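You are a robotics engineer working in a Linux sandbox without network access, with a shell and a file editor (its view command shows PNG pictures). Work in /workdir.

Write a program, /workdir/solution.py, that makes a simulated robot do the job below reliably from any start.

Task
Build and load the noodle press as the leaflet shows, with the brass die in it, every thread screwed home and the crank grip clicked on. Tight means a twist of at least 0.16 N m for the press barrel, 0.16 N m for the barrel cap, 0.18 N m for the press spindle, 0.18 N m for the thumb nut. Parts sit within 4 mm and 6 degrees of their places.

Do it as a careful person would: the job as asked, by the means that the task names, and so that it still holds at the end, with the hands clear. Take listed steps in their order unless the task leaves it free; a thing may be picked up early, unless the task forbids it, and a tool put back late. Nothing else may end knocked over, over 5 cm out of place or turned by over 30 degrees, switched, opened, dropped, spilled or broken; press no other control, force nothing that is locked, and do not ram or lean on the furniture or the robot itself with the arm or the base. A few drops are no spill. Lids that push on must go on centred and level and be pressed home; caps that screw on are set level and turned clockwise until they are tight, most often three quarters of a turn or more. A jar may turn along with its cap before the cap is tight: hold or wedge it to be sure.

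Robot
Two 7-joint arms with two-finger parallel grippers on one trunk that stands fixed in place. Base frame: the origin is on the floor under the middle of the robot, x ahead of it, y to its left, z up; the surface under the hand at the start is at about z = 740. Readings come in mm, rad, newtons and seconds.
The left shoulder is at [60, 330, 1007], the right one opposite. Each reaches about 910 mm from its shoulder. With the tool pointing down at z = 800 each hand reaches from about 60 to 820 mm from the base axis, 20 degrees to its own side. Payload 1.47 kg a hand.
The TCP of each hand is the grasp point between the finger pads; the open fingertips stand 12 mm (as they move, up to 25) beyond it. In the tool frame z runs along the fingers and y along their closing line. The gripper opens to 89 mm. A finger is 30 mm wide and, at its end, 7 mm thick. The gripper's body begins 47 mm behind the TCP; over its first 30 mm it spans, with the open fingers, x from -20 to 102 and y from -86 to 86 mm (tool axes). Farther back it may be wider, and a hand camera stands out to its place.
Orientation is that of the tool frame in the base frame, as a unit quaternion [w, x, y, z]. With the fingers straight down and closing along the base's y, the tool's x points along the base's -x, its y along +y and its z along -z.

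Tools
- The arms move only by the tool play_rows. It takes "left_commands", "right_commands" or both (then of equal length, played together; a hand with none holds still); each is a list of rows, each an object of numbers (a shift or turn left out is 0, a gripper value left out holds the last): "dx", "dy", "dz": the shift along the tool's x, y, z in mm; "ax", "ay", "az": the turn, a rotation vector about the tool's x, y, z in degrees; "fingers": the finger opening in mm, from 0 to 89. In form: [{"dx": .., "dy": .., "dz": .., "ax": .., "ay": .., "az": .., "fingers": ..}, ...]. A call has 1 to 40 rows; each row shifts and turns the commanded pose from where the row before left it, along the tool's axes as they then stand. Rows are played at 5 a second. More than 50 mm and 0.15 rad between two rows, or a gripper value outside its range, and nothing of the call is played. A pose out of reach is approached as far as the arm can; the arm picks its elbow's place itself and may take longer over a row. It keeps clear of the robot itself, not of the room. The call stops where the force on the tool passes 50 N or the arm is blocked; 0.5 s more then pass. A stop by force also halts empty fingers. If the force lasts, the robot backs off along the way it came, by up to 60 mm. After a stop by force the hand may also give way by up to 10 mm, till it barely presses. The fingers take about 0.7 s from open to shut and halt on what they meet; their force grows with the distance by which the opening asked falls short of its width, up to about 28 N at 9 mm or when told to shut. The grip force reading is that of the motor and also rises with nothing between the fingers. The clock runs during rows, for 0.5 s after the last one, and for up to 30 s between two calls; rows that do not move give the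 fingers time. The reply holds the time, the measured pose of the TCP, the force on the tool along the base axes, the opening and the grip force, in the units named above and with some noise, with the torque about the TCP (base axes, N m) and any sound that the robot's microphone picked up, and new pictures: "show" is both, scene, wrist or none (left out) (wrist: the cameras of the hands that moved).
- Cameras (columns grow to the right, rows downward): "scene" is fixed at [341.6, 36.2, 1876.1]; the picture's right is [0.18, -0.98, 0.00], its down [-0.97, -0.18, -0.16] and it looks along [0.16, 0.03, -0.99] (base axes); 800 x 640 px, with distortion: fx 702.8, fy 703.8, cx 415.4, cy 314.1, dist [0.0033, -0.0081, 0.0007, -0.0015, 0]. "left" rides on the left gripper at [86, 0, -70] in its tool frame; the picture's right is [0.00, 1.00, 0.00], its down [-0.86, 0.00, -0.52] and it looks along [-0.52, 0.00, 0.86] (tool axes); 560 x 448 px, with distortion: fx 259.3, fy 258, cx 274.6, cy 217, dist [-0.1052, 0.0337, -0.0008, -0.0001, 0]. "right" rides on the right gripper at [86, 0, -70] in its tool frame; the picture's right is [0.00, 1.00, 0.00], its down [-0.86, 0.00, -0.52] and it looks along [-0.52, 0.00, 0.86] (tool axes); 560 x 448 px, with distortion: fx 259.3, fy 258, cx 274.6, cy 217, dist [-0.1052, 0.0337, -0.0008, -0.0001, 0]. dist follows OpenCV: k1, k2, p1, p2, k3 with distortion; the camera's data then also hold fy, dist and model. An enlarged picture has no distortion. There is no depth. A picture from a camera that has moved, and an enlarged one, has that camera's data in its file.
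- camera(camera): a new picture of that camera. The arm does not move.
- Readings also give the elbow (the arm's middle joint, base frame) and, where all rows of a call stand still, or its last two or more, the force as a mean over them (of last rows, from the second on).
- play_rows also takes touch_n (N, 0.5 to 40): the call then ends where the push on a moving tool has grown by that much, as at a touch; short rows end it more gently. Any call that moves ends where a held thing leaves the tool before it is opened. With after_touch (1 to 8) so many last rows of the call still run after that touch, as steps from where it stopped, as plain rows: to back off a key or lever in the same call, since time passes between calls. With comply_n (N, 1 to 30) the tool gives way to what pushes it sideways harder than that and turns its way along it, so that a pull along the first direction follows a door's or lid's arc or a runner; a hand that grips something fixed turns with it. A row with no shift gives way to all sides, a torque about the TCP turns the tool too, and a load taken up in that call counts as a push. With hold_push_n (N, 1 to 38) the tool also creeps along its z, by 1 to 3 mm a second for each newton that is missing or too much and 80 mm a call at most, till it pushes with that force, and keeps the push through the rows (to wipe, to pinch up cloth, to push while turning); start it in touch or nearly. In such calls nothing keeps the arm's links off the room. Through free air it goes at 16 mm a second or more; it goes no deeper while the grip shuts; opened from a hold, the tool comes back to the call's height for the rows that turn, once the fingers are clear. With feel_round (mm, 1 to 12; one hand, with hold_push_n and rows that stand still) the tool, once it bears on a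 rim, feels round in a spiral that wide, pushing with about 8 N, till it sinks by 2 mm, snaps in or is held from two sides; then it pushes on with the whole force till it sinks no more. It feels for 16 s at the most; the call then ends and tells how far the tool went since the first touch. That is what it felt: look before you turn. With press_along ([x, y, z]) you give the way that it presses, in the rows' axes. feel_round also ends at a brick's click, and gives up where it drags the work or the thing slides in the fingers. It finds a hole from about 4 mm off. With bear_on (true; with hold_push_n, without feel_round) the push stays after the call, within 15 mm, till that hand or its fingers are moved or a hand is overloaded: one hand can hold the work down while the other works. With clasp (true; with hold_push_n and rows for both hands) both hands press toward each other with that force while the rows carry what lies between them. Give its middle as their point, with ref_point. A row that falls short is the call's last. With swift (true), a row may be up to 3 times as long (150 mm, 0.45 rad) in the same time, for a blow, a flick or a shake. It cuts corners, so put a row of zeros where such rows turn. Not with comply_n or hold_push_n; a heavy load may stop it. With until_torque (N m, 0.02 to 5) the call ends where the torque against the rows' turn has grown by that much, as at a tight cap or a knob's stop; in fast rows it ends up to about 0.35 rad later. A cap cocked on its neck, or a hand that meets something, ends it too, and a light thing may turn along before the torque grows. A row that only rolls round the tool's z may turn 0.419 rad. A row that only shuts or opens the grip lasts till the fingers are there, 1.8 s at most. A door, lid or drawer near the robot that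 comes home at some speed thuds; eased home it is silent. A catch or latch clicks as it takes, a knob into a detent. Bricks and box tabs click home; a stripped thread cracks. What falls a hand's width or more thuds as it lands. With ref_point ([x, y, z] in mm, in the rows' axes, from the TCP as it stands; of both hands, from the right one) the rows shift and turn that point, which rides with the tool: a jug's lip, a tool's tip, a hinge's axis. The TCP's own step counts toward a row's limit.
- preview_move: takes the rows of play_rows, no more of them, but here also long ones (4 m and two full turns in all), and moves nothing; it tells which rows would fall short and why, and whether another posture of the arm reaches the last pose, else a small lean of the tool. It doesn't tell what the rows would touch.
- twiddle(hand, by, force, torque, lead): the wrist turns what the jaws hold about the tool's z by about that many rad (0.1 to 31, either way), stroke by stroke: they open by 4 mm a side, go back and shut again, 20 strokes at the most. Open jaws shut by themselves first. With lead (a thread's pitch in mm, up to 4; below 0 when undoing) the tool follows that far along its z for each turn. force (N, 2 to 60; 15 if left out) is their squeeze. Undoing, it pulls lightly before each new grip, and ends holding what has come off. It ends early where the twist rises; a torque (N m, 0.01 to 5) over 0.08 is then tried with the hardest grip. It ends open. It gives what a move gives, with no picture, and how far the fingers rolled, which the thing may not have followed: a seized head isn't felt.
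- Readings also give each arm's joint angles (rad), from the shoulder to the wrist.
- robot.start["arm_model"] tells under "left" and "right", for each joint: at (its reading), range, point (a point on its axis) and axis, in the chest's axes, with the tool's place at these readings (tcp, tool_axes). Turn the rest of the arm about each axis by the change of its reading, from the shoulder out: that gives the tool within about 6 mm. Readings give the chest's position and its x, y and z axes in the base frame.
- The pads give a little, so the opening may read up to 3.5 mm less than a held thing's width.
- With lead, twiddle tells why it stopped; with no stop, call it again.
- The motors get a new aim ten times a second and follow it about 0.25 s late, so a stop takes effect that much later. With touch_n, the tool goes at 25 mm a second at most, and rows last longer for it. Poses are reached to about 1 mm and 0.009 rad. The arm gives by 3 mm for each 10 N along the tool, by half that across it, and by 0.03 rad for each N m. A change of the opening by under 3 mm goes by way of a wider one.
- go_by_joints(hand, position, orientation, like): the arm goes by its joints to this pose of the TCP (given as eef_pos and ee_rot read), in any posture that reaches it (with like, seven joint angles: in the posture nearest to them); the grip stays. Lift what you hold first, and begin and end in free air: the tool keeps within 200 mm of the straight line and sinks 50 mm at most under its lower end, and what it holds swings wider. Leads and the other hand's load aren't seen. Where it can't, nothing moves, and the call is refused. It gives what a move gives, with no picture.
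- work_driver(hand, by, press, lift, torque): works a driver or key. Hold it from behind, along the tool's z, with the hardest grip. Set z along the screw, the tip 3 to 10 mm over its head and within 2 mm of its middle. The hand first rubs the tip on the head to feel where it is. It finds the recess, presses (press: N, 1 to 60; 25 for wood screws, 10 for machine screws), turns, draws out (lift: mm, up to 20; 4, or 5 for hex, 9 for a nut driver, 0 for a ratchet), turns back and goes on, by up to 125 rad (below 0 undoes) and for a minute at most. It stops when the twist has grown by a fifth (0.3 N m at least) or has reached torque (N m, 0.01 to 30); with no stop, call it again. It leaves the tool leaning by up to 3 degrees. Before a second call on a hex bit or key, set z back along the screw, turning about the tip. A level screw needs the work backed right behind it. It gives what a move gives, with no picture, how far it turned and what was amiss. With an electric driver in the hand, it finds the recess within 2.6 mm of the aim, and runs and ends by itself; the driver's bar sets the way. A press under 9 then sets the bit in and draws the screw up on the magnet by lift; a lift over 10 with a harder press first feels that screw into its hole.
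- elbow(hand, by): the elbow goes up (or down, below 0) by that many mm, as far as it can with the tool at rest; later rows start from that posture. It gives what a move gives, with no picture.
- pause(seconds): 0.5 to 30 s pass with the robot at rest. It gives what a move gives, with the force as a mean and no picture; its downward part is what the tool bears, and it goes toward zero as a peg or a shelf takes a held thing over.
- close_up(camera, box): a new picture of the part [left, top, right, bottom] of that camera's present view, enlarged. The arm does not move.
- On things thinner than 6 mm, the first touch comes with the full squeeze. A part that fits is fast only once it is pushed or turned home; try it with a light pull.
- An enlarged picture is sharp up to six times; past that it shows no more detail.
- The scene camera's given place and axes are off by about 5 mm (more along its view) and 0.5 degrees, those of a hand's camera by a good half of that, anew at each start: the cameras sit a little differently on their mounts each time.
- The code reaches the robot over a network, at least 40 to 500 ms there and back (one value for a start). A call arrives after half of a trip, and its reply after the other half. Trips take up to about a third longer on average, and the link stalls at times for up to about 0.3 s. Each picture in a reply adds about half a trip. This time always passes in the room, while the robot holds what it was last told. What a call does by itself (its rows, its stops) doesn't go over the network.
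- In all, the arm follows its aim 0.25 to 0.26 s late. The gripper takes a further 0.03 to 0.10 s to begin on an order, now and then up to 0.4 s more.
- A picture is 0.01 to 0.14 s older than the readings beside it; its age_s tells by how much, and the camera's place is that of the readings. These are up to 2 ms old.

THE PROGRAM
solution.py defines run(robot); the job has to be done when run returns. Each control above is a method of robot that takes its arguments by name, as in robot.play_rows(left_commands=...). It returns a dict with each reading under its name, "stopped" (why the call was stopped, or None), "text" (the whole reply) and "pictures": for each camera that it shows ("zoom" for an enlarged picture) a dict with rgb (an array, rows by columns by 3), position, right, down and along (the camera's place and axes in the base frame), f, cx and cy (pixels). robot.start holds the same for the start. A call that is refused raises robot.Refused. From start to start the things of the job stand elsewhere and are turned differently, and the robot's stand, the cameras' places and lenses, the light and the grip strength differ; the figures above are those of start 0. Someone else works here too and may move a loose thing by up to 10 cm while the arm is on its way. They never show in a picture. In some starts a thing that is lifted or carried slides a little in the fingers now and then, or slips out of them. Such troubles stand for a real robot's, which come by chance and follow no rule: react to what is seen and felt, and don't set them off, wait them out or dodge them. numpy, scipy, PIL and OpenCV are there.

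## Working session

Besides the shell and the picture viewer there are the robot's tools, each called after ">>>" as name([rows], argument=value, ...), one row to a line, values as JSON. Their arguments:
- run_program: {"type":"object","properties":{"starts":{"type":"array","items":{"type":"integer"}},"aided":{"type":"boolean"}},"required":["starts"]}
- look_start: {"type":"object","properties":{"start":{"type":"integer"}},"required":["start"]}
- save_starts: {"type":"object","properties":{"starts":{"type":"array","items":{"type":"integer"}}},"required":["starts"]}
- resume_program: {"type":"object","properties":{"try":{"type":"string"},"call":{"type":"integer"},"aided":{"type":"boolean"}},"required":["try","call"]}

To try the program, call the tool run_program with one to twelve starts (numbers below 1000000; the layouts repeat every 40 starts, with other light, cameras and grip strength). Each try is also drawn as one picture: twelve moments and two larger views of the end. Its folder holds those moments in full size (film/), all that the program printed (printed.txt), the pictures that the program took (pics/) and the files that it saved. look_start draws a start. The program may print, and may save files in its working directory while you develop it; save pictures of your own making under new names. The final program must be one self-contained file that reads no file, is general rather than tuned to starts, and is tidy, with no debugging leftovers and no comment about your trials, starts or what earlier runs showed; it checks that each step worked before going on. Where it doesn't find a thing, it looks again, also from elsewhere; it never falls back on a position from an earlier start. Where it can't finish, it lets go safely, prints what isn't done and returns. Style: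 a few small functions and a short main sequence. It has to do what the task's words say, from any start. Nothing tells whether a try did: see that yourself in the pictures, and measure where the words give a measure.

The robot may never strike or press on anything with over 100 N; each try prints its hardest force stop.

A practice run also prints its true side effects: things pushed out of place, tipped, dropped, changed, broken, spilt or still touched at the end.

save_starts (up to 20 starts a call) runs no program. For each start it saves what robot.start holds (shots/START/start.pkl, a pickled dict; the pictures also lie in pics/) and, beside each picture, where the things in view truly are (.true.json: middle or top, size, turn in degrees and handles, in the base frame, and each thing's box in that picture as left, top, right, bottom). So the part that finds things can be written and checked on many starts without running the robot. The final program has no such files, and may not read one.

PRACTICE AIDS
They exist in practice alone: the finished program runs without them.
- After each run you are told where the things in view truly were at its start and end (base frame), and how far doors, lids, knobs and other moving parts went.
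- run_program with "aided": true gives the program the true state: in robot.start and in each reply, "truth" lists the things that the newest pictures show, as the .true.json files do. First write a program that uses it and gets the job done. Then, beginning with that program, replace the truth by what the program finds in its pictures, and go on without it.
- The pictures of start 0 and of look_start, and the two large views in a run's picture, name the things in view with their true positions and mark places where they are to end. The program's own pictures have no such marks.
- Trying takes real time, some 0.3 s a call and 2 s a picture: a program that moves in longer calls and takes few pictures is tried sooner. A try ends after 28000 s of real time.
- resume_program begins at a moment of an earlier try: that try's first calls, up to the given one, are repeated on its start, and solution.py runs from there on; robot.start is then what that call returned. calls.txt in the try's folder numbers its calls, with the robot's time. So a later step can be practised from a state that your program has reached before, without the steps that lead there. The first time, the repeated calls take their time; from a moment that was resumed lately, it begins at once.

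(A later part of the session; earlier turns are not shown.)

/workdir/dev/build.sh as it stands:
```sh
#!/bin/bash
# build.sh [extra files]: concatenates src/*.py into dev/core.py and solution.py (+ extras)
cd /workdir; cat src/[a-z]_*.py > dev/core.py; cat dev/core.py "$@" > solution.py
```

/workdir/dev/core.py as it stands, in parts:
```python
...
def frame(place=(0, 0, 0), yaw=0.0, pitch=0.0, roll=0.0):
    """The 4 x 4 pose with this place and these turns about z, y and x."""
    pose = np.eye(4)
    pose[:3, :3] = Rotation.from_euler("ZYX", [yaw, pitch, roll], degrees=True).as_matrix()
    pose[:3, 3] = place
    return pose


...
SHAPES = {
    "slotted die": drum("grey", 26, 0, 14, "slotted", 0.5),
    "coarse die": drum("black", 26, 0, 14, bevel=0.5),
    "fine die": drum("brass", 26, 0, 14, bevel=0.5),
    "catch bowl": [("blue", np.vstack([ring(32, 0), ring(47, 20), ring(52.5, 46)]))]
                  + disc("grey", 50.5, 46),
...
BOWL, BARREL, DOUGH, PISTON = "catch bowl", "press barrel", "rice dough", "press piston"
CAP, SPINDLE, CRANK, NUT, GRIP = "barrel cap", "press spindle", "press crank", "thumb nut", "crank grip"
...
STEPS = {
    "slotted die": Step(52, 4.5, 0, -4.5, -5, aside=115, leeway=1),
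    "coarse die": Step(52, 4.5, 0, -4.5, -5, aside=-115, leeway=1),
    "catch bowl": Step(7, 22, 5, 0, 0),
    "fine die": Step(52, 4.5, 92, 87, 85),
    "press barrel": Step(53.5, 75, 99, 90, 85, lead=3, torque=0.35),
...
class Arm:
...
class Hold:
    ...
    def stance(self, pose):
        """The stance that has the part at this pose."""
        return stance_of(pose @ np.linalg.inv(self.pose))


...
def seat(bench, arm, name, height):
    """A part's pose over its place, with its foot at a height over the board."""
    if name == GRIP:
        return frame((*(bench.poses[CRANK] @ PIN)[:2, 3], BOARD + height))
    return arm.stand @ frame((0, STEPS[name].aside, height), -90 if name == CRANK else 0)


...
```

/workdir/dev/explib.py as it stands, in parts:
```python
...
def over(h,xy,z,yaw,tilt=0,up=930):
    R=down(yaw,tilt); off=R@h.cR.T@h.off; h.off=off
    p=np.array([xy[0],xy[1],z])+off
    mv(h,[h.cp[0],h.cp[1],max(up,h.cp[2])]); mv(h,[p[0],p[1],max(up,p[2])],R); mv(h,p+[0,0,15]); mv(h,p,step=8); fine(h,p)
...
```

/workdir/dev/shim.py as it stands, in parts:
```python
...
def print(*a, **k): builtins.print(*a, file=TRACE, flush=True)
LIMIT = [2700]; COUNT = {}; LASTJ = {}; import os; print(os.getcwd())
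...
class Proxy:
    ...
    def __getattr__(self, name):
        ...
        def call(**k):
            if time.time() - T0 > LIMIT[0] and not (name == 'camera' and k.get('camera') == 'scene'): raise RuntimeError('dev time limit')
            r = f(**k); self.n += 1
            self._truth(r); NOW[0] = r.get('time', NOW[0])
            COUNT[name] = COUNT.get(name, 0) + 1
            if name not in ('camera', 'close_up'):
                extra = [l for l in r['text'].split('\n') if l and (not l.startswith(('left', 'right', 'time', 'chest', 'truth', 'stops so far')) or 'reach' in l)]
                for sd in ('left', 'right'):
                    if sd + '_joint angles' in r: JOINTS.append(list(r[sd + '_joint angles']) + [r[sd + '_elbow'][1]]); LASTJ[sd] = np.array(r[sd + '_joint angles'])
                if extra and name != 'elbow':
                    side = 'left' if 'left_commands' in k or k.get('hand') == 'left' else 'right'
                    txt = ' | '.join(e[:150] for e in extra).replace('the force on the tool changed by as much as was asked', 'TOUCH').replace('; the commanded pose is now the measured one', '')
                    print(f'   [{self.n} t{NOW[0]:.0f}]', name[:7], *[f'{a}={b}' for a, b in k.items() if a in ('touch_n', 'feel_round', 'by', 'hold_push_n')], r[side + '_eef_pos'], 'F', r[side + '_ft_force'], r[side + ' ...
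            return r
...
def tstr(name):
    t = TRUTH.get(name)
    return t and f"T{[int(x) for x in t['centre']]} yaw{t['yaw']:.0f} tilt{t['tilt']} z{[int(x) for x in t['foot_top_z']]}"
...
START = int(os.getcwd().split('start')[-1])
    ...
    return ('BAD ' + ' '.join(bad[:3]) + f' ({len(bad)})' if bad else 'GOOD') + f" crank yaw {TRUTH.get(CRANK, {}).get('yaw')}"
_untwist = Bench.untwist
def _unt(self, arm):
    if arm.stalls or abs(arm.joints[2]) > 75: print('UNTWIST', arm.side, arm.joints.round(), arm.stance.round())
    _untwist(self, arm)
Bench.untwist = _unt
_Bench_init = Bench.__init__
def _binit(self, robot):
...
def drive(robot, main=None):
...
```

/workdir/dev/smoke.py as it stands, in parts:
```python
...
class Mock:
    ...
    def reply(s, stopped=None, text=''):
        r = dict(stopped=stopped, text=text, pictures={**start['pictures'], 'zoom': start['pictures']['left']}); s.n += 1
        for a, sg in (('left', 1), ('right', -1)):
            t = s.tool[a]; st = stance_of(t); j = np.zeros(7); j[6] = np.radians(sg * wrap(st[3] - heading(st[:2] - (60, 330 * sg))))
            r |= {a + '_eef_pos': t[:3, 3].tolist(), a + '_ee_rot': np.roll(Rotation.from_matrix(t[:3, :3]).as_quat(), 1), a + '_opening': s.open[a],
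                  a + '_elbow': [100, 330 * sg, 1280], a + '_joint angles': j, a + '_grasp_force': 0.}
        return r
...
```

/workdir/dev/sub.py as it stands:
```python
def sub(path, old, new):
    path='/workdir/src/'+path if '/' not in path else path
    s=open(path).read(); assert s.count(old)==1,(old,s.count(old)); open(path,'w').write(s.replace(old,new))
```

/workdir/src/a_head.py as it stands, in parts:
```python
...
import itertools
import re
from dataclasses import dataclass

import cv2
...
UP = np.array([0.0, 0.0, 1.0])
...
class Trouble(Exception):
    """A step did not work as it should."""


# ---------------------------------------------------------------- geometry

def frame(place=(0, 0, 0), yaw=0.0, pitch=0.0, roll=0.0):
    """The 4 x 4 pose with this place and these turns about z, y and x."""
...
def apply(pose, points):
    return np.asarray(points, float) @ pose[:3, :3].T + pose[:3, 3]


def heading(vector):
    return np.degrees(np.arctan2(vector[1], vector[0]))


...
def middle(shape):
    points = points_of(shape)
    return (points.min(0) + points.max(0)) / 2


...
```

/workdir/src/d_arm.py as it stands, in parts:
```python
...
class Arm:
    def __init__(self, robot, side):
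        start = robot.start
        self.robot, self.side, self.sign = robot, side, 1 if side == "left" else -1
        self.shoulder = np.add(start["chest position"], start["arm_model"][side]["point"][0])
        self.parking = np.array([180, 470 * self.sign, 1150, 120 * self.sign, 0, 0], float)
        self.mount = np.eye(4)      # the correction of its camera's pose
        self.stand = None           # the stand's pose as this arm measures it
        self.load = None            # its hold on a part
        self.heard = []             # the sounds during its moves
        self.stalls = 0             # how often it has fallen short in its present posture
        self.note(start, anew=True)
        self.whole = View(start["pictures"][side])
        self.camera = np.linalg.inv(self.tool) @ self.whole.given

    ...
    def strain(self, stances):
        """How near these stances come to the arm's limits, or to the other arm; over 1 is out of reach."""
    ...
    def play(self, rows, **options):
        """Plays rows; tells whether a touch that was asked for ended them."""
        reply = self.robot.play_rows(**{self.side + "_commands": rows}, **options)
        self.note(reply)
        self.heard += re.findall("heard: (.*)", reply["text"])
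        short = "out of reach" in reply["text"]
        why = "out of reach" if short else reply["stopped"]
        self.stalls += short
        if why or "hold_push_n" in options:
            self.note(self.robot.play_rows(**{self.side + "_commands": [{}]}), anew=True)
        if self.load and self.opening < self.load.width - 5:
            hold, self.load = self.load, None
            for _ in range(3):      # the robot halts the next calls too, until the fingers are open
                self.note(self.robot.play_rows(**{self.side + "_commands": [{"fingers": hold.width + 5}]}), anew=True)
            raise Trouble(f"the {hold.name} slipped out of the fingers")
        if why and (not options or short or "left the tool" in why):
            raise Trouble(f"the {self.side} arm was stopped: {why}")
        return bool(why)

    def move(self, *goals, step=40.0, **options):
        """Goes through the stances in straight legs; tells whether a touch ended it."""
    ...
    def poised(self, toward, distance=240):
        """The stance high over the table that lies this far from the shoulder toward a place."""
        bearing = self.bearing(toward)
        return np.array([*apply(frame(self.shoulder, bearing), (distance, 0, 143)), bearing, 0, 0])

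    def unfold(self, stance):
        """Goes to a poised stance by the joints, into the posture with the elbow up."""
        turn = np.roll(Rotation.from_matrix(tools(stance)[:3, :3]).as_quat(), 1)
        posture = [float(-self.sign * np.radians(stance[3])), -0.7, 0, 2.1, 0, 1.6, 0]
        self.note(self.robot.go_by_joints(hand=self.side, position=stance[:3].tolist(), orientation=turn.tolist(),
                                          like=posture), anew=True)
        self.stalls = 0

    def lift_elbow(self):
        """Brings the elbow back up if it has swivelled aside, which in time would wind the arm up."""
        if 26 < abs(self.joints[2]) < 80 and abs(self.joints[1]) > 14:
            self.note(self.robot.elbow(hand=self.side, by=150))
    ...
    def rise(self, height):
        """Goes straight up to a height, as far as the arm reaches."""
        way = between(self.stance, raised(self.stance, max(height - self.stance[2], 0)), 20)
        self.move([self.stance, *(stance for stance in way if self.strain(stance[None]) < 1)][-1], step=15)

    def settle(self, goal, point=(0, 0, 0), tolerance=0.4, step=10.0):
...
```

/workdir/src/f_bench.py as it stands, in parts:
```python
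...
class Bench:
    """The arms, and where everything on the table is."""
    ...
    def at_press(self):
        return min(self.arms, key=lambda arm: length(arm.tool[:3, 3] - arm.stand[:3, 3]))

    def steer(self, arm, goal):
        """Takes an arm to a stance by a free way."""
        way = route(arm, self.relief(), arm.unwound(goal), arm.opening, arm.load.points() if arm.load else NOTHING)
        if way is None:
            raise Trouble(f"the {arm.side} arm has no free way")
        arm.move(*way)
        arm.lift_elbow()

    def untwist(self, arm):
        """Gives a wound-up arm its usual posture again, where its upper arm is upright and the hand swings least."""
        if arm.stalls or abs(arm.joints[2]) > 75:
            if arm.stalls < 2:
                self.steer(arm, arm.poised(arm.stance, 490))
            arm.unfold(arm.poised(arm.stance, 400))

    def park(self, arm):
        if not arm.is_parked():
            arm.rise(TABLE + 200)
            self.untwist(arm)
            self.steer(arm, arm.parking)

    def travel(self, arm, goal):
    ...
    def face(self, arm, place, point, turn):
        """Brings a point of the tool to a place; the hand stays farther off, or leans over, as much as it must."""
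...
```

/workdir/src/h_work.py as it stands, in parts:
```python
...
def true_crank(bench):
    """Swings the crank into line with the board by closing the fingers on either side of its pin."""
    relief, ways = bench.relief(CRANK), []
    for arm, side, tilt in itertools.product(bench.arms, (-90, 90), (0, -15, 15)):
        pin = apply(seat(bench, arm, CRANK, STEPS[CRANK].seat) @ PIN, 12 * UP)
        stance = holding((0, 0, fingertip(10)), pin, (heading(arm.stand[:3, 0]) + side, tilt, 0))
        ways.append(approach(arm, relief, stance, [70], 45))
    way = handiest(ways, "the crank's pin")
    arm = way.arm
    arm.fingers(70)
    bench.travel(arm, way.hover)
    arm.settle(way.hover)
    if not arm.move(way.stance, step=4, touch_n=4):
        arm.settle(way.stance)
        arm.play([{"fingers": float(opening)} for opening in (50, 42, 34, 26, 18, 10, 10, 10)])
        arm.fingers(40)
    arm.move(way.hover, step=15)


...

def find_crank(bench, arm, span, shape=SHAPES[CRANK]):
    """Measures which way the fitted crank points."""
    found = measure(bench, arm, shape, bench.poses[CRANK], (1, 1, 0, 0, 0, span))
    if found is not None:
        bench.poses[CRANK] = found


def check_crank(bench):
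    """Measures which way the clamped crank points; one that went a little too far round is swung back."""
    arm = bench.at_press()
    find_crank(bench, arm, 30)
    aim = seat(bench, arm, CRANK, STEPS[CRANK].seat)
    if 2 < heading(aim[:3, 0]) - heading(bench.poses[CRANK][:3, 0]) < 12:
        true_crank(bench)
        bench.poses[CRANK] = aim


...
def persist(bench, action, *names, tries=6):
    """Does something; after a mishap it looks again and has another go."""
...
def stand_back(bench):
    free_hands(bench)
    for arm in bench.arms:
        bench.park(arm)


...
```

```bash
cd /workdir; ls runs | tail -14; cat dev/smoke.py; cat dev/sub.py
```

```text
044_start21
045_start22
046_start23
047_start23
048_start20
048_start21
048_start22
048_start23
048_start28
048_start29
048_start60
048_start61
048_start66
048_start68
"""control-flow smoke test of core.py on an ideal kinematic robot: smoke.py START [p_trouble]"""
import sys, random, core
from core import *
import tplan
S = int(sys.argv[1]); P = float(sys.argv[2]) if len(sys.argv) > 2 else 0; random.seed(S)
start, _ = tplan.shots(S); LAY = tplan.bench_of(S); TRUE = dict(LAY.poses); WIDTH = [0]; B = []
class Mock:
    class Refused(Exception): pass
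    def __init__(s):
        s.start = start; s.tool = {}; s.open = dict(left=89., right=89.); s.n = 0
        for a in ('left', 'right'):
            s.tool[a] = frame(start[a + '_eef_pos']); s.tool[a][:3, :3] = Rotation.from_quat(np.roll(start[a + '_ee_rot'], -1)).as_matrix()
    def reply(s, stopped=None, text=''):
        r = dict(stopped=stopped, text=text, pictures={**start['pictures'], 'zoom': start['pictures']['left']}); s.n += 1
        for a, sg in (('left', 1), ('right', -1)):
            t = s.tool[a]; st = stance_of(t); j = np.zeros(7); j[6] = np.radians(sg * wrap(st[3] - heading(st[:2] - (60, 330 * sg))))
            r |= {a + '_eef_pos': t[:3, 3].tolist(), a + '_ee_rot': np.roll(Rotation.from_matrix(t[:3, :3]).as_quat(), 1), a + '_opening': s.open[a],
                  a + '_elbow': [100, 330 * sg, 1280], a + '_joint angles': j, a + '_grasp_force': 0.}
        return r
    def play_rows(s, **k):
        import json; json.dumps(k)
        a = 'left' if 'left_commands' in k else 'right'; rows = k[a + '_commands']; assert 1 <= len(rows) <= 40
        for r in rows:
            m = np.array([r.get(x, 0) for x in ('dx', 'dy', 'dz', 'ax', 'ay', 'az')], float)
            assert length(m[:3]) <= 50 and length(m[3:]) <= 8.59, m
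            s.tool[a] = s.tool[a] @ twist(m)
            if 'fingers' in r: assert 0 <= r['fingers'] <= 89; s.open[a] = r['fingers'] or WIDTH[0]
        return s.reply('touch' if k.get('touch_n') in (2.5, 10) else None, 'heard: snap' * (random.random() < .5 and k.get('touch_n') == 10))
    def go_by_joints(s, hand, position, orientation, like):
        s.tool[hand] = frame(position); s.tool[hand][:3, :3] = Rotation.from_quat(np.roll(orientation, -1)).as_matrix(); return s.reply()
    def twiddle(s, hand, by, force, torque, lead):
        import json; json.dumps([by, force, torque, lead])
        st = STEPS[B[0].busy]; left = max(2 * np.pi * (st.rest - st.seat) / st.lead - 2 - B[0].turned, 0); r = min(by, 18.3, left)
        s.open[hand] = st.width + 14; x = stance_of(s.tool[hand]); x[3] = heading(x[:2] - (60, 330 if hand == 'left' else -330)) + random.uniform(-170, 170); s.tool[hand] = tools(x)
        return s.reply('the twist at the wrist rose to the torque asked for' if r == left else None, f'fingers rolled: {abs(r)}\n')
    def camera(s, **k): return s.reply()
    close_up = elbow = camera
def survey(b, wanted):
    if not b.poses: b.poses.update(TRUE); b.tall = LAY.tall; B.append(b)
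    next(b.overviews())
def calibrate(b, arm): arm.stand = TRUE['stand']
def measure(bench, arm, shape, pose, spans, pivot=None):
    if random.random() < P: return None
    return pose @ frame(yaw=-5) if spans[5] == 30 else pose
def grasp(arm, hold, g=core.grasp): WIDTH[0] = hold.width; g(arm, hold)
def snug(arm, step, g=core.snug): WIDTH[0] = step.width; g(arm, step)
def push(*a, g=core.push): WIDTH[0] = 0; return g(*a)
def let_go(bench, arm, g=core.let_go):
    n = arm.load.name; g(bench, arm); TRUE[n] = bench.poses[n]
def fit(bench, name, g=core.fit): g(bench, name); print(name.split()[-1], end=' ', flush=True)
def find(b, name, guesses): return guesses[0] if guesses and length((guesses[0] - TRUE[name])[:2, 3]) < 30 else TRUE[name]
Bench.survey, Bench.calibrate, Bench.update, Bench.find = survey, calibrate, lambda *a: 0, find
View.colours, View.table_colour = lambda *a: np.full((5, 3), 100.), lambda s: np.array([60., 120, 80])
core.measure, core.grasp, core.snug, core.push, core.let_go, core.fit = measure, grasp, snug, push, let_go, fit
import traceback
def tinit(self, text, g=Trouble.__init__):
    g(self, text)
    if 'free way' in text or 'reach' in text: print('\n@@', [f.name for f in traceback.extract_stack()[-7:-1]], [a.stance.round().tolist() for a in B[0].arms], [round(a.strain(a.stance[None]), 3) for a in B[0].arms], [B[0].relief().clear(a.body(a.stance[None], a.opening)) for a in B[0].arms])
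Trouble.__init__ = tinit
m = Mock(); core.run(m); print(S, 'calls', m.n)
def sub(path, old, new):
    path='/workdir/src/'+path if '/' not in path else path
    s=open(path).read(); assert s.count(old)==1,(old,s.count(old)); open(path,'w').write(s.replace(old,new))
```

```bash
cd /workdir; for s in 21 61; do echo == $s; grep -n -B12 -A8 '^!!' runs/048_start$s/trace.txt | cut -c1-230 | head -90; done
```

```text
== 21
22-   [169 t298] play_ro touch_n=4 [489.4, -100.5, 807.0] F [0.6, -0.2, 0.6] 7.8 stopped in row 12 (right hand): TOUCH; the commanded pose now lies on the row's line, as far along as 
23-push_bowl t303 r370 #172
24-push t303 r370 #172
25-   [183 t326] play_ro touch_n=2.5 [495.1, -100.8, 805.6] F [-0.8, -0.7, 0.0] 0.2 stopped in row 3 (right hand): TOUCH; the commanded pose now lies on the row's line, as far along as t
26-push t330 r397 #185
27-   [190 t341] play_ro touch_n=2.5 [500.9, -73.2, 806.2] F [-0.5, 0.4, -0.3] 0.2 stopped in row 18 (right hand): TOUCH; the commanded pose now lies on the row's line, as far along as 
28-push t344 r412 #192
29-   [202 t362] play_ro touch_n=2.5 [499.6, -126.4, 806.8] F [-0.1, 0.6, -0.5] 0.2 stopped in row 16 (right hand): TOUCH; the commanded pose now lies on the row's line, as far along as 
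30- see#24 t370 is_home catch bowl q0.62 mid[566.7 -99.6 783. ] yaw0 change[1.2 0.3] T[567, -100, 783] yaw-55 tilt0 z[760, 806]
31-take t370 r441 #207 fine die
32-UNTWIST right [  65.   56.  -81.   83. -125.  -86.  141.] [ 487. -136.  940.   24.    0.    0.]
33-   [210 t376] play_ro [498.1, -131.2, 1063.0] F [0.1, 0.4, 0.4] 0.2 right hand out of reach, approached as far as the arm can: row 4 (row 4: joint 6 at its end (1 is at the shoulder); short by 19.0 mm and 0.0 rad)
34:!! the right arm was stopped: out of reach
35-Trying again, because the right arm was stopped: out of reach.
36-recover t377 r447 #211
37-UNTWIST right [  33.   38.  -21.   49. -167.  -95.  173.] [ 498. -132. 1062.   24.    0.    0.]
38-   [214 t380] play_ro [498.1, -131.5, 1065.4] F [-0.3, -0.3, 0.6] 11.8 right hand out of reach, approached as far as the arm can: row 1 (row 1: joint 6, 7 at its end (1 is at the shoulder); short by 25.0 mm and 0.0 rad)
39:!! the right arm was stopped: out of reach
40-Trying again, because the right arm was stopped: out of reach.
41-recover t381 r451 #215
42-UNTWIST right [  30.   38.  -14.   47. -171.  -95.  175.] [ 498. -131. 1065.   24.    0.    0.]
43-look_for t393 r478 #219 fine die
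44- locate#29 t424 fine die q0.75 from[787.  45. 747.] mid[786.7  46.  746.8] slant2 (3s) T[787, 46, 747] yaw-147 tilt0 z[740, 754]
45-take t424 r514 #232 fine die
46- see#31 t440 take fine die q0.62 mid[786.1  46.5 747. ] yaw-74 change[-2. -1.] T[787, 46, 747] yaw-147 tilt0 z[740, 754]
47-  took left [782.  48. 800. -14.  30.   0.] 52.0 J [ 0.5  1.  -0.1  1.3 -0.   0.4  0.2]
== 61
21- see#23 t239 check_load catch bowl q0.34 mid[ 459.2 -100.2  845.7] yaw0 change[3.3] T[459, -100, 845] yaw-53 tilt1 z[821, 870]
22-   [166 t257] play_ro touch_n=4 [488.4, -99.6, 805.9] F [0.1, -0.4, 0.1] 8.2 stopped in row 13 (right hand): TOUCH; the commanded pose now lies on the row's line, as far along as 
23-push_bowl t261 r346 #169
24-push t261 r346 #169
25-   [180 t282] play_ro touch_n=2.5 [495.3, -101.7, 806.9] F [-0.2, 0.0, -0.3] 0.0 stopped in row 3 (right hand): TOUCH; the commanded pose now lies on the row's line, as far along as t
26-push t285 r373 #182
27-   [189 t297] play_ro touch_n=2.5 [500.8, -72.9, 808.1] F [-0.9, -0.2, -1.3] 0.0 stopped in row 18 (right hand): TOUCH; the commanded pose now lies on the row's line, as far along as 
28-push t300 r389 #191
29-   [198 t312] play_ro touch_n=2.5 [499.6, -126.6, 806.3] F [-0.1, 0.6, 0.6] 0.0 stopped in row 18 (right hand): TOUCH; the commanded pose now lies on the row's line, as far along as 
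30- see#24 t321 is_home catch bowl q0.60 mid[ 566.2 -100.6  783. ] yaw-0 change[ 1.1 -0.1] T[567, -100, 783] yaw-56 tilt0 z[760, 806]
31-take t321 r413 #204 fine die
32-   [207 t327] play_ro [327.2, -313.6, 1049.9] F [0.6, 0.5, 0.7] 0.0 right hand out of reach, approached as far as the arm can: row 12 (row 12: joint 6, 7 at its end (1 is at the shoulder); short by 22.0 mm and 0.122 ra
33:!! the right arm was stopped: out of reach
34-Trying again, because the right arm was stopped: out of reach.
35-recover t328 r420 #208
36-UNTWIST right [  80.   53. -126.  121. -140.  -95.  175.] [ 327. -313. 1050.  -51.    0.   -0.]
37-   [211 t332] play_ro [447.0, -306.4, 1102.4] F [0.3, 2.0, 0.5] 11.9 right hand out of reach, approached as far as the arm can: row 5 (row 5: joint 6, 7 at its end (1 is at the shoulder); short by 21.0 mm and 0.07 rad)
38:!! the right arm was stopped: out of reach
39-Trying again, because the right arm was stopped: out of reach.
40-recover t332 r425 #212
41-UNTWIST right [  55.   32.  -85.   81. -148.  -95.  175.] [ 447. -306. 1102.  -21.    0.    0.]
42-look_for t343 r444 #216 fine die
43- locate#29 t371 fine die q0.76 from[786.  48. 747.] mid[786.7  45.6 746.9] slant2 (3s) T[787, 46, 747] yaw-147 tilt0 z[740, 754]
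44-take t371 r479 #229 fine die
45- see#31 t386 take fine die q0.69 mid[786.2  45.9 747. ] yaw-43 change[-1.9  0.3] T[787, 46, 747] yaw-147 tilt0 z[740, 754]
46-  took left [782.  48. 800. -28.  30.   0.] 51.6 J [ 0.3  1.   0.1  1.3  0.   0.4 -0.2]
```

```bash
cd /workdir; grep -c UNTWIST runs/048_*/trace.txt; grep -h JOINTS runs/04[0-8]_*/trace.txt | cut -c1-140; for s in 23 28 68; do echo == $s; grep -A60 'screw.*spindle' runs/048_start$s/trace.txt | cut -c1-210 | grep -v '^take\|inserted\|took\|^insert'; done
```

```text
runs/048_start20/trace.txt:0
runs/048_start21/trace.txt:3
runs/048_start22/trace.txt:0
runs/048_start23/trace.txt:0
runs/048_start28/trace.txt:0
runs/048_start29/trace.txt:0
runs/048_start60/trace.txt:0
runs/048_start61/trace.txt:2
runs/048_start66/trace.txt:0
runs/048_start68/trace.txt:0
JOINTS [  -1.    -1.2   -0.5    0.8   -1.6    0.1   -2.8 -427.4] [  1.1   1.2   0.8   2.5   0.4   2.1   2.7 461.1] {'play_rows': 517, 'go_by
JOINTS [  -0.9   -1.2   -0.8    0.7   -1.4    0.1   -2.7 -453.4] [  1.4   1.1   0.7   2.6   0.3   2.1   2.7 487.2] {'play_rows': 591, 'go_by
JOINTS [  -1.3   -1.2   -0.8    0.9   -1.2    0.2   -2.5 -423.6] [  1.2   1.1   1.    2.5   0.4   2.1   2.8 469.1] {'play_rows': 583, 'go_by
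JOINTS [  -0.8   -1.2   -0.8    0.8   -1.2   -0.    -2.4 -446.9] [  1.5   1.2   0.7   2.5   0.3   2.1   2.8 493.1] {'play_rows': 488, 'go_by
JOINTS [  -0.9   -1.2   -0.8    0.8   -1.1   -0.1   -2.6 -465.8] [  1.4   1.1   0.7   2.7   0.4   2.2   2.8 500.5] {'play_rows': 601, 'go_by
JOINTS [  -0.8   -1.2   -0.7    0.9   -1.8   -0.1   -2.7 -416.9] [  1.3   1.2   0.7   2.7   0.6   2.1   2.1 456.8] {'play_rows': 565, 'go_by
JOINTS [  -0.8   -1.2   -0.8    0.7   -1.8    0.    -2.5 -415.4] [  1.5   1.2   0.8   2.7   0.3   2.1   2.7 480.3] {'play_rows': 474, 'go_by
JOINTS [  -0.9   -1.2   -0.8    0.8   -1.4    0.1   -2.7 -452.5] [  1.4   1.    0.7   2.6   0.2   2.1   2.7 462.4] {'play_rows': 563, 'go_by
JOINTS [  -0.8   -1.2   -0.8    0.8   -1.3    0.    -2.6 -437.8] [  1.4   1.2   0.7   2.7   0.4   2.1   2.8 477.7] {'play_rows': 612, 'go_by
JOINTS [  -1.    -1.1   -0.8    0.8   -1.6    0.1   -2.4 -461.7] [  1.1   1.1   0.8   2.6   0.6   2.    2.7 436.3] {'play_rows': 543, 'go_by
JOINTS [  -0.8   -1.2   -0.9    0.9   -1.    -0.4   -2.7 -454.8] [  1.4   1.2   0.6   2.7   0.5   2.1   2.6 463.9] {'play_rows': 517, 'go_by
JOINTS [  -0.9   -1.2   -0.8    1.    -1.4    0.1   -2.4 -466.7] [  1.4   0.9   0.9   2.6   0.5   2.1   2.7 490. ] {'play_rows': 504, 'go_by
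JOINTS [  -0.8   -1.2   -0.9    0.8   -0.9   -0.1   -2.5 -492.1] [  1.3   1.3   0.7   2.3   0.4   2.1   2.7 472.3] {'play_rows': 532, 'go_by
JOINTS [  -1.1   -1.2   -1.4    0.7   -3.    -1.7   -2.4 -431.3] [  1.4   1.2   0.8   2.6   0.7   2.1   3.1 482.6] {'play_rows': 573, 'go_by
JOINTS [  -1.2   -1.2   -0.8    1.    -1.1    0.3   -2.5 -486. ] [  1.3   1.2   1.3   2.8   0.8   2.2   2.6 498.4] {'play_rows': 560, 'go_by
JOINTS [  -0.8   -1.2   -0.7    0.7   -1.8    0.    -2.8 -411.8] [  1.    1.1   0.5   2.8   0.5   2.1   2.8 460.5] {'play_rows': 496, 'go_by
JOINTS [  -1.    -1.2   -0.7    0.8   -1.1   -0.1   -2.5 -440.1] [  1.3   1.2   0.7   2.6   1.    2.1   2.7 471.9] {'play_rows': 549, 'go_by
JOINTS [  -1.    -1.2   -0.8    0.7   -1.1    0.3   -2.4 -456.7] [  1.4   1.1   0.6   2.8   0.4   2.2   2.6 498.9] {'play_rows': 540, 'go_by
JOINTS [  -0.8   -1.2   -0.8    0.8   -0.9   -0.1   -2.5 -493.6] [  1.3   1.3   0.8   2.3   0.6   2.1   2.8 472.2] {'play_rows': 588, 'go_by
JOINTS [  -1.1   -1.2   -2.2    0.7   -2.8   -1.7   -2.7 -426. ] [  1.4   1.2   0.8   2.7   0.7   2.1   3.1 484.2] {'play_rows': 587, 'go_by
JOINTS [  -1.1   -1.2   -0.6    0.8   -2.1   -0.    -2.6 -472.1] [  1.1   1.2   0.8   2.6   0.4   2.1   2.7 481.3] {'play_rows': 591, 'go_by
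JOINTS [  -1.    -1.2   -0.8    0.8   -0.8   -0.1   -2.6 -504.5] [  1.3   1.2   0.7   2.6   1.    2.1   2.7 448. ] {'play_rows': 562, 'go_by
== 23
screw t769 r988 #425 press spindle
   [427 t831] twiddle by=30.0 [515.1, 50.1, 1038.0] F [0.7, 0.5, -0.6] 38.4 fingers rolled: 18.5 | strokes: 7
   [428 t868] twiddle by=15.774333882308142 [515.3, 50.9, 1037.2] F [-0.4, -0.3, -0.3] 39.4 fingers rolled: 4.747 | strokes: 4 | stopped: the twist at the wrist rose to the torque asked for
snug t869 r1110 #429 left [ 515.   51. 1037. -114.   -0.    0.]
 see#56 t883 is_home press spindle q0.68 mid[ 514.8   49.5 1001.2] yaw-0 change[-0.3 -0.1] T[515, 50, 1001] yaw-112 tilt0 z[948, 1055]
 see#58 t903 take press crank q0.52 mid[ 718.6 -236.   759.5] yaw-48 change[-0.5  0.2  0.4] T[719, -237, 759] yaw-48 tilt0 z[740, 779]
 see#59 t925 check_load press crank q0.50 mid[ 515.7   17.1 1106. ] yaw-90 change[3.5] T[515, 16, 1106] yaw-91 tilt0 z[1086, 1125]
 see#60 t944 is_home press crank q0.49 mid[ 515.3   17.6 1047.5] yaw-90 change[ 0.1  1.1 -0.3] T[514, 14, 1044] yaw-90 tilt9 z[1017, 1070]
 see#62 t954 take thumb nut q0.56 mid[ 605.  -124.9  747.6] yaw0 change[-0.7 -0.6] T[604, -125, 747] yaw-14 tilt0 z[740, 755]
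 see#63 t978 check_load thumb nut q0.58 mid[ 515.6   50.7 1088.4] yaw45 change[3.7] T[515, 50, 1088] yaw67 tilt0 z[1080, 1096]
screw t984 r1264 #506 thumb nut
   [508 t1047] twiddle by=30.0 [515.3, 50.6, 1071.7] F [-0.3, 0.7, -0.6] 42.2 fingers rolled: 18.675 | strokes: 7
   [509 t1106] twiddle by=17.53738596594935 [515.3, 50.5, 1069.1] F [0.6, 0.0, -0.2] 42.2 fingers rolled: 15.533 | strokes: 6
   [510 t1127] twiddle by=2.0043859659493517 [515.1, 50.0, 1068.7] F [-0.1, 0.3, -0.1] 42.7 fingers rolled: 2.007 | strokes: 2
true_crank t1131 r1509 #513
   [535 t1177] twiddle by=30.0 [514.8, 50.2, 1069.0] F [-0.1, -0.1, 0.4] 42.0 fingers rolled: 2.199 | strokes: 3 | stopped: the twist at the wrist rose to the torque asked for
snug t1178 r1571 #536 right [ 515.   50. 1069.  -28.   -0.   -0.]
   [538 t1184] play_ro [514.7, 50.3, 1069.0] F [-0.5, 0.0, 0.2] 28.0 stopped in row 13 (right hand): the torque grew by the amount asked
 see#64 t1192 is_home thumb nut q0.41 mid[ 515.2   50.4 1047.5] yaw-0 change[-0.1 -0.1] T[515, 50, 1048] yaw31 tilt0 z[1040, 1055]
 see#65 t1192 find_crank press crank q0.45 mid[ 507.1   17.5 1047.5] yaw-103 change[ -0.5   0.1 -13.2] T[507, 17, 1047] yaw-103 tilt0 z[1028, 1067]
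 see#67 t1204 take crank grip q0.44 mid[702.6  28.5 791. ] yaw115 change[-0.6  0.1] T[702, 29, 791] yaw-66 tilt0 z[770, 812]
 see#68 t1224 find_crank press crank q0.43 mid[ 507.1   17.3 1047.5] yaw-103 change[-0.1 -0.2  0. ] T[507, 17, 1047] yaw-103 tilt0 z[1028, 1067]
 see#69 t1224 check_load crank grip q0.47 mid[ 499.   -17.3 1104.1] yaw45 change[2.3] T[499, -17, 1105] yaw-106 tilt1 z[1084, 1126]
   [577 t1238] play_ro touch_n=4 [497.1, -19.9, 1087.9] F [1.0, 1.5, 0.2] 22.9 heard: snap | stopped in row 32 (right hand): TOUCH; the commanded pose now lies on the row's line, as far along as 
click t1238 r1658 #578 right [ 497.  -20. 1088.   45.   15.    0.]
 see#70 t1247 is_home crank grip q0.58 mid[ 500.   -18.1 1061. ] yaw0 change[ 1.2 -0.3] T[500, -18, 1061] yaw-105 tilt0 z[1040, 1082]
The press is built and loaded.
JOINTS [  -0.8   -1.2   -0.7    0.7   -1.8    0.    -2.8 -411.8] [  1.    1.1   0.5   2.8   0.5   2.1   2.8 460.5] {'play_rows': 496, 'go_by_joints': 11, 'camera': 27, 'elbow': 3, 'close_up': 43, 'twiddle': 8}
END ran t1254 r1683 events 1 BAD crank[-8  0  0]t0 grip[-15   1   0]t0 (2) crank yaw -102.0
== 28
screw t899 r1233 #474 press spindle
   [476 t961] twiddle by=30.0 [564.8, -150.2, 1037.4] F [0.1, -0.6, 0.3] 38.6 fingers rolled: 18.326 | strokes: 7
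   [477 t994] twiddle by=15.948333882308141 [564.6, -150.0, 1036.7] F [0.3, 0.2, 0.2] 38.4 fingers rolled: 3.194 | strokes: 4 | stopped: the twist at the wrist rose to the torque asked for
snug t996 r1360 #478 right [ 565. -150. 1037.   15.   -0.    0.]
 see#58 t1008 is_home press spindle q0.70 mid[ 565.4 -151.2 1001.2] yaw-0 change[ 0.1 -0.4] T[565, -150, 1001] yaw-116 tilt0 z[948, 1055]
 see#60 t1017 take press crank q0.64 mid[376.1  -0.2 759.5] yaw74 change[ 0.2  0.  -1.5] T[375, 1, 759] yaw74 tilt0 z[740, 779]
 see#61 t1038 check_load press crank q0.36 mid[ 564.9 -185.2 1103.5] yaw-90 change[2.3] T[565, -187, 1102] yaw-89 tilt3 z[1080, 1124]
   [511 t1048] play_ro touch_n=4 [565.1, -149.9, 1063.2] F [0.2, 1.2, 0.0] 22.2 stopped in row 26 (right hand): TOUCH; the commanded pose now lies on the row's line, as far along as 
   [513 t1067] play_ro hold_push_n=8 feel_round=4 [564.4, -149.5, 1055.1] F [-1.4, 4.2, 8.0] 22.2 the right tool went since the first touch: [-1.0, 0.0, -1.3]
 see#62 t1078 is_home press crank q0.48 mid[ 564.4 -184.4 1047.5] yaw-91 change[-0.1  0.5 -1.2] T[564, -186, 1044] yaw-91 tilt9 z[1018, 1070]
 see#64 t1090 take thumb nut q0.60 mid[ 542.2 -509.7  747.6] yaw0 change[-0.4  0.7] T[542, -509, 747] yaw-83 tilt0 z[740, 755]
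 see#65 t1106 check_load thumb nut q0.51 mid[ 565.3 -151.5 1088.5] yaw15 change[2.9] T[565, -151, 1088] yaw-53 tilt1 z[1080, 1096]
   [550 t1117] play_ro touch_n=4 [565.2, -150.0, 1076.3] F [0.4, 0.7, -0.1] 27.4 stopped in row 11 (right hand): TOUCH; the commanded pose now lies on the row's line, as far along as 
screw t1119 r1557 #552 thumb nut
   [554 t1181] twiddle by=30.0 [564.5, -150.2, 1071.9] F [-0.6, 0.0, 0.7] 41.7 fingers rolled: 18.326 | strokes: 7
   [555 t1241] twiddle by=17.88638596594935 [564.8, -150.3, 1068.6] F [-0.3, -0.5, 0.1] 41.7 fingers rolled: 15.708 | strokes: 6
   [556 t1263] twiddle by=2.178385965949351 [564.8, -149.1, 1068.5] F [0.6, -0.6, -0.1] 41.7 fingers rolled: 2.182 | strokes: 3
true_crank t1267 r1820 #559
   [588 t1322] twiddle by=30.0 [565.1, -150.1, 1069.1] F [-0.4, 0.9, -0.9] 42.0 fingers rolled: 2.129 | strokes: 3 | stopped: the twist at the wrist rose to the torque asked for
snug t1323 r1883 #589 right [ 565. -150. 1069.  -55.    0.    0.]
   [591 t1326] play_ro [565.1, -150.1, 1069.1] F [-0.8, 0.2, 1.5] 28.3 stopped in row 3 (right hand): the torque grew by the amount asked
 see#66 t1334 is_home thumb nut q0.38 mid[ 565.5 -151.7 1047.5] yaw-0 change[ 0.2 -0.8] T[565, -150, 1048] yaw-78 tilt0 z[1040, 1055]
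 see#67 t1334 find_crank press crank q0.43 mid[ 567.6 -185.5 1047.5] yaw-86 change[-0.2 -0.7  4.3] T[567, -184, 1047] yaw-86 tilt0 z[1028, 1067]
 see#69 t1346 take crank grip q0.49 mid[ 703.2 -333.3  791. ] yaw105 change[-0.9 -0. ] T[703, -332, 791] yaw-74 tilt0 z[770, 812]
 see#70 t1367 find_crank press crank q0.50 mid[ 567.5 -185.  1047.5] yaw-86 change[-0.1  0.5  0. ] T[567, -184, 1047] yaw-86 tilt0 z[1028, 1067]
 see#71 t1367 check_load crank grip q0.38 mid[ 570.5 -221.5 1104. ] yaw15 change[2.5] T[570, -221, 1104] yaw-61 tilt1 z[1083, 1126]
   [633 t1383] play_ro touch_n=4 [570.0, -220.2, 1085.6] F [0.5, 2.0, 0.6] 22.8 heard: snap | stopped in row 33 (right hand): TOUCH; the commanded pose now lies on the row's line, as far along as 
click t1384 r1974 #634 right [ 570. -220. 1086.   15.    0.    0.]
   [635 t1386] play_ro touch_n=10 [569.9, -219.9, 1085.5] F [0.5, 0.9, 1.2] 22.8 stopped in row 10 (right hand): TOUCH; the commanded pose now lies on the row's line, as far along as 
 see#72 t1394 is_home crank grip q0.52 mid[ 570.6 -220.8 1061. ] yaw0 change[0.4 0.1] T[570, -220, 1061] yaw-61 tilt0 z[1040, 1082]
The press is built and loaded.
JOINTS [  -1.    -1.2   -0.7    0.8   -1.1   -0.1   -2.5 -440.1] [  1.3   1.2   0.7   2.6   1.    2.1   2.7 471.9] {'play_rows': 549, 'go_by_joints': 9, 'camera': 28, 'elbow': 7, 'close_up': 44, 'twiddle': 8}
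END ran t1400 r2000 events 1 BAD grip[5 1 0]t0 (1) crank yaw -86.0
== 68
screw t906 r1210 #494 press spindle
   [496 t968] twiddle by=30.0 [565.3, -149.3, 1037.0] F [-0.6, 0.7, -0.5] 38.6 fingers rolled: 18.326 | strokes: 7
   [497 t1001] twiddle by=15.948333882308141 [565.1, -150.4, 1036.7] F [-0.6, 0.3, 0.4] 38.6 fingers rolled: 3.211 | strokes: 4 | stopped: the twist at the wrist rose to the torque asked for
snug t1002 r1340 #498 right [ 565. -150. 1037.   16.   -0.    0.]
   [500 t1004] play_ro [565.2, -150.3, 1036.7] F [0.3, -0.3, 0.2] 25.6 stopped in row 3 (right hand): the torque grew by the amount asked
 see#58 t1012 is_home press spindle q0.69 mid[ 565.6 -150.2 1001.2] yaw-0 change[ 0.5 -0.2] T[565, -150, 1001] yaw-115 tilt0 z[948, 1055]
 see#60 t1022 take press crank q0.58 mid[374.6  -0.8 759.5] yaw45 change[-0.2 -1.   0.5] T[374, -1, 759] yaw45 tilt0 z[740, 779]
 see#61 t1041 check_load press crank q0.50 mid[ 565.4 -183.8 1106.4] yaw-90 change[3.4] T[566, -184, 1106] yaw-90 tilt0 z[1086, 1126]
   [530 t1051] play_ro touch_n=4 [564.9, -150.5, 1055.5] F [-0.2, 0.3, -0.4] 21.9 stopped in row 33 (right hand): TOUCH; the commanded pose now lies on the row's line, as far along as 
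 see#62 t1061 is_home press crank q0.45 mid[ 565.  -182.8 1047.5] yaw-90 change[ 0.1  1.2 -0.1] T[564, -186, 1044] yaw-90 tilt9 z[1018, 1070]
 see#64 t1072 take thumb nut q0.63 mid[ 542.3 -509.   747.6] yaw0 change[ 0.5 -0.2] T[542, -509, 747] yaw-83 tilt0 z[740, 755]
 see#65 t1093 check_load thumb nut q0.59 mid[ 564.9 -150.  1089.6] yaw15 change[2.9] T[564, -150, 1089] yaw-53 tilt0 z[1082, 1097]
   [569 t1104] play_ro touch_n=4 [565.2, -149.9, 1076.0] F [0.9, -1.9, -0.4] 27.6 stopped in row 11 (right hand): TOUCH; the commanded pose now lies on the row's line, as far along as 
screw t1106 r1478 #571 thumb nut
   [573 t1170] twiddle by=30.0 [565.0, -150.1, 1073.6] F [0.4, -0.2, -0.3] 41.9 fingers rolled: 18.326 | strokes: 7
   [574 t1230] twiddle by=17.88638596594935 [564.9, -150.3, 1072.9] F [-0.7, -0.9, 0.1] 41.9 fingers rolled: 15.708 | strokes: 6
   [575 t1252] twiddle by=2.178385965949351 [565.2, -150.5, 1072.9] F [0.0, 0.3, -1.0] 41.9 fingers rolled: 2.182 | strokes: 3
true_crank t1256 r1732 #578
   [604 t1309] twiddle by=30.0 [564.7, -150.1, 1068.5] F [0.3, 0.0, 0.8] 41.9 fingers rolled: 2.112 | strokes: 3 | stopped: the twist at the wrist rose to the torque asked for
snug t1310 r1802 #605 right [ 565. -150. 1068.  -55.    0.    0.]
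   [607 t1312] play_ro [564.9, -149.8, 1068.3] F [-0.2, -0.2, 0.3] 27.8 stopped in row 3 (right hand): the torque grew by the amount asked
 see#66 t1321 is_home thumb nut q0.39 mid[ 565.7 -150.4 1047.5] yaw-0 change[ 0.6 -0.4] T[565, -150, 1048] yaw-78 tilt0 z[1040, 1055]
 see#67 t1321 find_crank press crank q0.43 mid[ 568.6 -184.2 1047.5] yaw-84 change[ 0.  -0.3  6. ] T[568, -184, 1047] yaw-84 tilt0 z[1028, 1067]
 see#69 t1333 take crank grip q0.45 mid[ 703.1 -332.3  791. ] yaw105 change[0.2 0.4] T[703, -332, 791] yaw-74 tilt0 z[770, 812]
 see#70 t1357 find_crank press crank q0.48 mid[ 568.6 -184.2 1047.5] yaw-84 change[-0.  -0.   0.1] T[568, -184, 1047] yaw-84 tilt0 z[1028, 1067]
 see#71 t1357 check_load crank grip q0.40 mid[ 572.  -220.4 1103.4] yaw15 change[2.5] T[572, -220, 1104] yaw-60 tilt0 z[1083, 1125]
   [646 t1369] play_ro touch_n=4 [572.6, -219.6, 1086.1] F [0.2, 0.1, 2.6] 22.8 heard: snap
click t1369 r1886 #646 right [ 573. -220. 1084.   15.    0.    0.]
   [647 t1371] play_ro touch_n=10 [572.7, -219.6, 1086.1] F [-0.2, 0.5, 1.8] 22.8 stopped in row 9 (right hand): TOUCH; the commanded pose now lies on the row's line, as far along as t
 see#72 t1378 is_home crank grip q0.50 mid[ 571.9 -220.3 1061. ] yaw0 change[-0.5 -0.3] T[572, -220, 1061] yaw-60 tilt0 z[1040, 1082]
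The press is built and loaded.
JOINTS [  -1.    -1.2   -0.8    0.8   -0.8   -0.1   -2.6 -504.5] [  1.3   1.2   0.7   2.6   1.    2.1   2.7 448. ] {'play_rows': 562, 'go_by_joints': 9, 'camera': 28, 'elbow': 6, 'close_up': 44, 'twiddle': 8}
END ran t1384 r1907 events 1 BAD grip[7 0 0]t0 (1) crank yaw -84.0
```

```bash
cd /workdir; cp -r src src_bak_1350; cat > /tmp/e.py <<'EOF'
from sub import sub
sub('a_head.py', '''    """A step did not work as it should."""
''', '''    """A step did not work as it should."""


class FellShort(Trouble):
    """An arm came to the end of a joint's range."""
''')
sub('a_head.py', '''import re
from dataclasses''', '''import re
from contextlib import suppress
from dataclasses''')
sub('d_arm.py', '''        self.stalls = 0             # how often it has fallen short in its present posture
''', '')
sub('d_arm.py', '''        short = "out of reach" in reply["text"]
        why = "out of reach" if short else reply["stopped"]
        self.stalls += short
        if why or "hold_push_n" in options:
''', '''        why, short = reply["stopped"], "out of reach" in reply["text"]
        if why or short or {"hold_push_n", "comply_n"} & set(options):
''')
sub('d_arm.py', '''        if why and (not options or short or "left the tool" in why):
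''', '''        if short:
            raise FellShort(f"the {self.side} arm fell short")
        if why and (not options or "left the tool" in why):
''')
sub('d_arm.py', '''                                          like=posture), anew=True)
        self.stalls = 0
''', '''                                          like=posture), anew=True)

    def is_wound(self):
        """Whether the upper arm has twisted round or the wrist has flipped over."""
        return abs(self.joints[2]) > 75 or self.joints[5] < -35
''')
sub('d_arm.py', '''        self.move([self.stance, *(stance for stance in way if self.strain(stance[None]) < 1)][-1], step=15)
''', '''        with suppress(FellShort):
            self.move([self.stance, *(stance for stance in way if self.strain(stance[None]) < 1)][-1], step=15)
''')
sub('f_bench.py', '''    def untwist(self, arm):
        """Gives a wound-up arm its usual posture again, where its upper arm is upright and the hand swings least."""
        if arm.stalls or abs(arm.joints[2]) > 75:
            if arm.stalls < 2:
                self.steer(arm, arm.poised(arm.stance, 490))
            arm.unfold(arm.poised(arm.stance, 400))
''', '''    def drive(self, arm, goal):
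        """Steers an arm; one that winds up gets its usual posture again, high up where the hand swings least."""
        with suppress(FellShort):
            if not arm.is_wound():
                self.steer(arm, goal)
            if not arm.is_wound():
                return
        toward = np.append(arm.stance[0], np.clip(arm.stance[1:3], -330, 330))
        with suppress(FellShort):
            self.steer(arm, arm.poised(toward, 490))
        arm.unfold(arm.poised(toward, 400))
        self.steer(arm, goal)
''')
sub('f_bench.py', '''            self.untwist(arm)
            self.steer(arm, arm.parking)
''', '''            self.drive(arm, arm.parking)
''')
sub('f_bench.py', '''        self.untwist(arm)
        self.steer(arm, goal)
''', '''        self.drive(arm, goal)
''')
sub('h_work.py', '''        arm.play([{"fingers": float(opening)} for opening in (50, 42, 34, 26, 18, 10, 10, 10)])
''', '''        arm.play([{"fingers": float(opening)} for opening in np.linspace(55, 10, 15)] + [{}] * 2, comply_n=7)
''')
sub('h_work.py', '''    """Measures which way the clamped crank points; one that went a little too far round is swung back."""
    arm = bench.at_press()
    find_crank(bench, arm, 30)
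    aim = seat(bench, arm, CRANK, STEPS[CRANK].seat)
    if 2 < heading(aim[:3, 0]) - heading(bench.poses[CRANK][:3, 0]) < 12:
        true_crank(bench)
        bench.poses[CRANK] = aim
''', '''    """Measures which way the clamped crank points; one that is a little out of line is swung into it."""
    for _ in range(2):
        arm = bench.at_press()
        aim = seat(bench, arm, CRANK, STEPS[CRANK].seat)
        look_down(bench, arm, NUT)
        find_crank(bench, arm, 30)
        if not 2 < abs(heading(aim[:3, 0]) - heading(bench.poses[CRANK][:3, 0])) < 18:
            return
        true_crank(bench)
        bench.poses[CRANK] = aim
''')
sub('h_work.py', '''def find_crank(''', '''def look_down(bench, arm, name):
    """Brings the hand's camera straight over a part."""
    bench.face(arm, apply(bench.poses[name], 2 * middle(SHAPES[name])[2] * UP), (86, 0, 100), 0)


def find_crank(''')
EOF
cd dev; export PYTHONPATH=$PYTHONPATH:.; python /tmp/e.py; grep -n "def is_home" -A16 ../src/h_work.py
```

```text
322:def is_home(bench, name):
323-    """Looks straight down on a part's place and tells whether the part sits there."""
324-    shape, arm = SHAPES[name], bench.at_press()
325-    pose = seat(bench, arm, name, STEPS[name].seat)
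326-    bench.face(arm, apply(pose, 2 * middle(shape)[2] * UP), (86, 0, 100), 0)
327-    bench.poses[name] = pose
328-    if name == DOUGH:       # in the barrel's shade it has no colour, but it hides the brass die
329-        shape, die = [("shade", points) for _, points in shape], apply(pose, ring(10, 0))
330-        _, green, blue = np.median(arm.view(die).colours(die), 0)
331-        if blue < 0.3 * green + 3:
332-            return False
333-    found = measure(bench, arm, shape, pose, (5, 5, 0, 0, 0, 6 * (name == CRANK)))
334-    return found is not None and length((found - pose)[:2, 3]) < {DOUGH: 6, BOWL: 4.5}.get(name, 3.5)
335-
336-
337-def fit(bench, name):
338-    """Brings a part into its place, makes it fast and checks it."""
```

```bash
cd /workdir; cat > /tmp/e.py <<'EOF'
from sub import sub
sub('h_work.py', '''    """Brings the hand's camera straight over a part."""
    bench.face(arm, apply(bench.poses[name], 2 * middle(SHAPES[name])[2] * UP), (86, 0, 100), 0)
''', '''    """Brings the hand's camera straight over a part's place; returns the pose that the part has there."""
    pose = seat(bench, arm, name, STEPS[name].seat)
    bench.face(arm, apply(pose, 2 * middle(SHAPES[name])[2] * UP), (86, 0, 100), 0)
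    return pose
''')
sub('h_work.py', '''    pose = seat(bench, arm, name, STEPS[name].seat)
    bench.face(arm, apply(pose, 2 * middle(shape)[2] * UP), (86, 0, 100), 0)
    bench.poses[name] = pose
''', '''    bench.poses[name] = pose = look_down(bench, arm, name)
''')
sub('f_bench.py', '''        toward = np.append(arm.stance[0], np.clip(arm.stance[1:3], -330, 330))
''', '''        toward = np.array([arm.stance[0], np.clip(arm.stance[1], -330, 330), 0])
''')
sub('/workdir/dev/shim.py', '''_untwist = Bench.untwist
def _unt(self, arm):
    if arm.stalls or abs(arm.joints[2]) > 75: print('UNTWIST', arm.side, arm.joints.round(), arm.stance.round())
    _untwist(self, arm)
Bench.untwist = _unt
''', '''_unfold = Arm.unfold
def _unf(arm, stance):
    if traceback.extract_stack()[-2].name == 'drive': print('UNTWIST', arm.side, arm.joints.round(), arm.stance.round())
    _unfold(arm, stance)
Arm.unfold = _unf
''')
sub('/workdir/dev/shim.py', '''if extra and name != 'elbow':''', '''if extra and name != 'elbow' or 'comply_n' in k:''')
EOF
cd dev; export PYTHONPATH=$PYTHONPATH:.; python /tmp/e.py; cat > x7.py <<'EOF'

def lab(bench):
    """after the job: push the crank's pin 5 degrees beyond the spindle's stop"""
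    global seat
    for name in STEPS:
        if name == 'slotted die': persist(bench, get_ready)
        if name == BARREL: persist(bench, look_ahead, list(STEPS)[5:])
        if name == GRIP: break
        persist(bench, fit, name)
    s0 = seat
    for by in (-5, 8):
        seat = lambda b, a, n, h: s0(b, a, n, h) @ frame(yaw=by * (n == CRANK))
        print('LAB', by); true_crank(bench); seat = s0
        check_crank(bench); print('LAB after', tstr(SPINDLE), tstr(NUT), tstr(CAP), tstr(BARREL))
    persist(bench, fit, GRIP); stand_back(bench)
_fc = find_crank
def find_crank(*a):
    _fc(*a); print('   yaws', *[f'{n}:{TRUTH[n]["yaw"]}' for n in (BARREL, CAP, SPINDLE, CRANK, NUT)])
def run(robot): LIMIT[0] = 3300; drive(robot, lab if START in (104, 105) else None)
EOF
cd ..; bash dev/build.sh dev/shim.py dev/x7.py; cd dev; export OMP_NUM_THREADS=1; (time python smoke.py 23) 2>&1 | tail -5 & (python smoke.py 8 0.1 2>&1 | tail -12); wait
```

```text
die die Trying again, because the catch bowl is not where it was.
bowl die barrel dough Trying again, because the press piston is not where it was.
piston cap spindle crank nut grip The press is built and loaded.
8 calls 385
23 calls 377

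real	0m20.935s
user	0m19.201s
sys	0m0.251s
```

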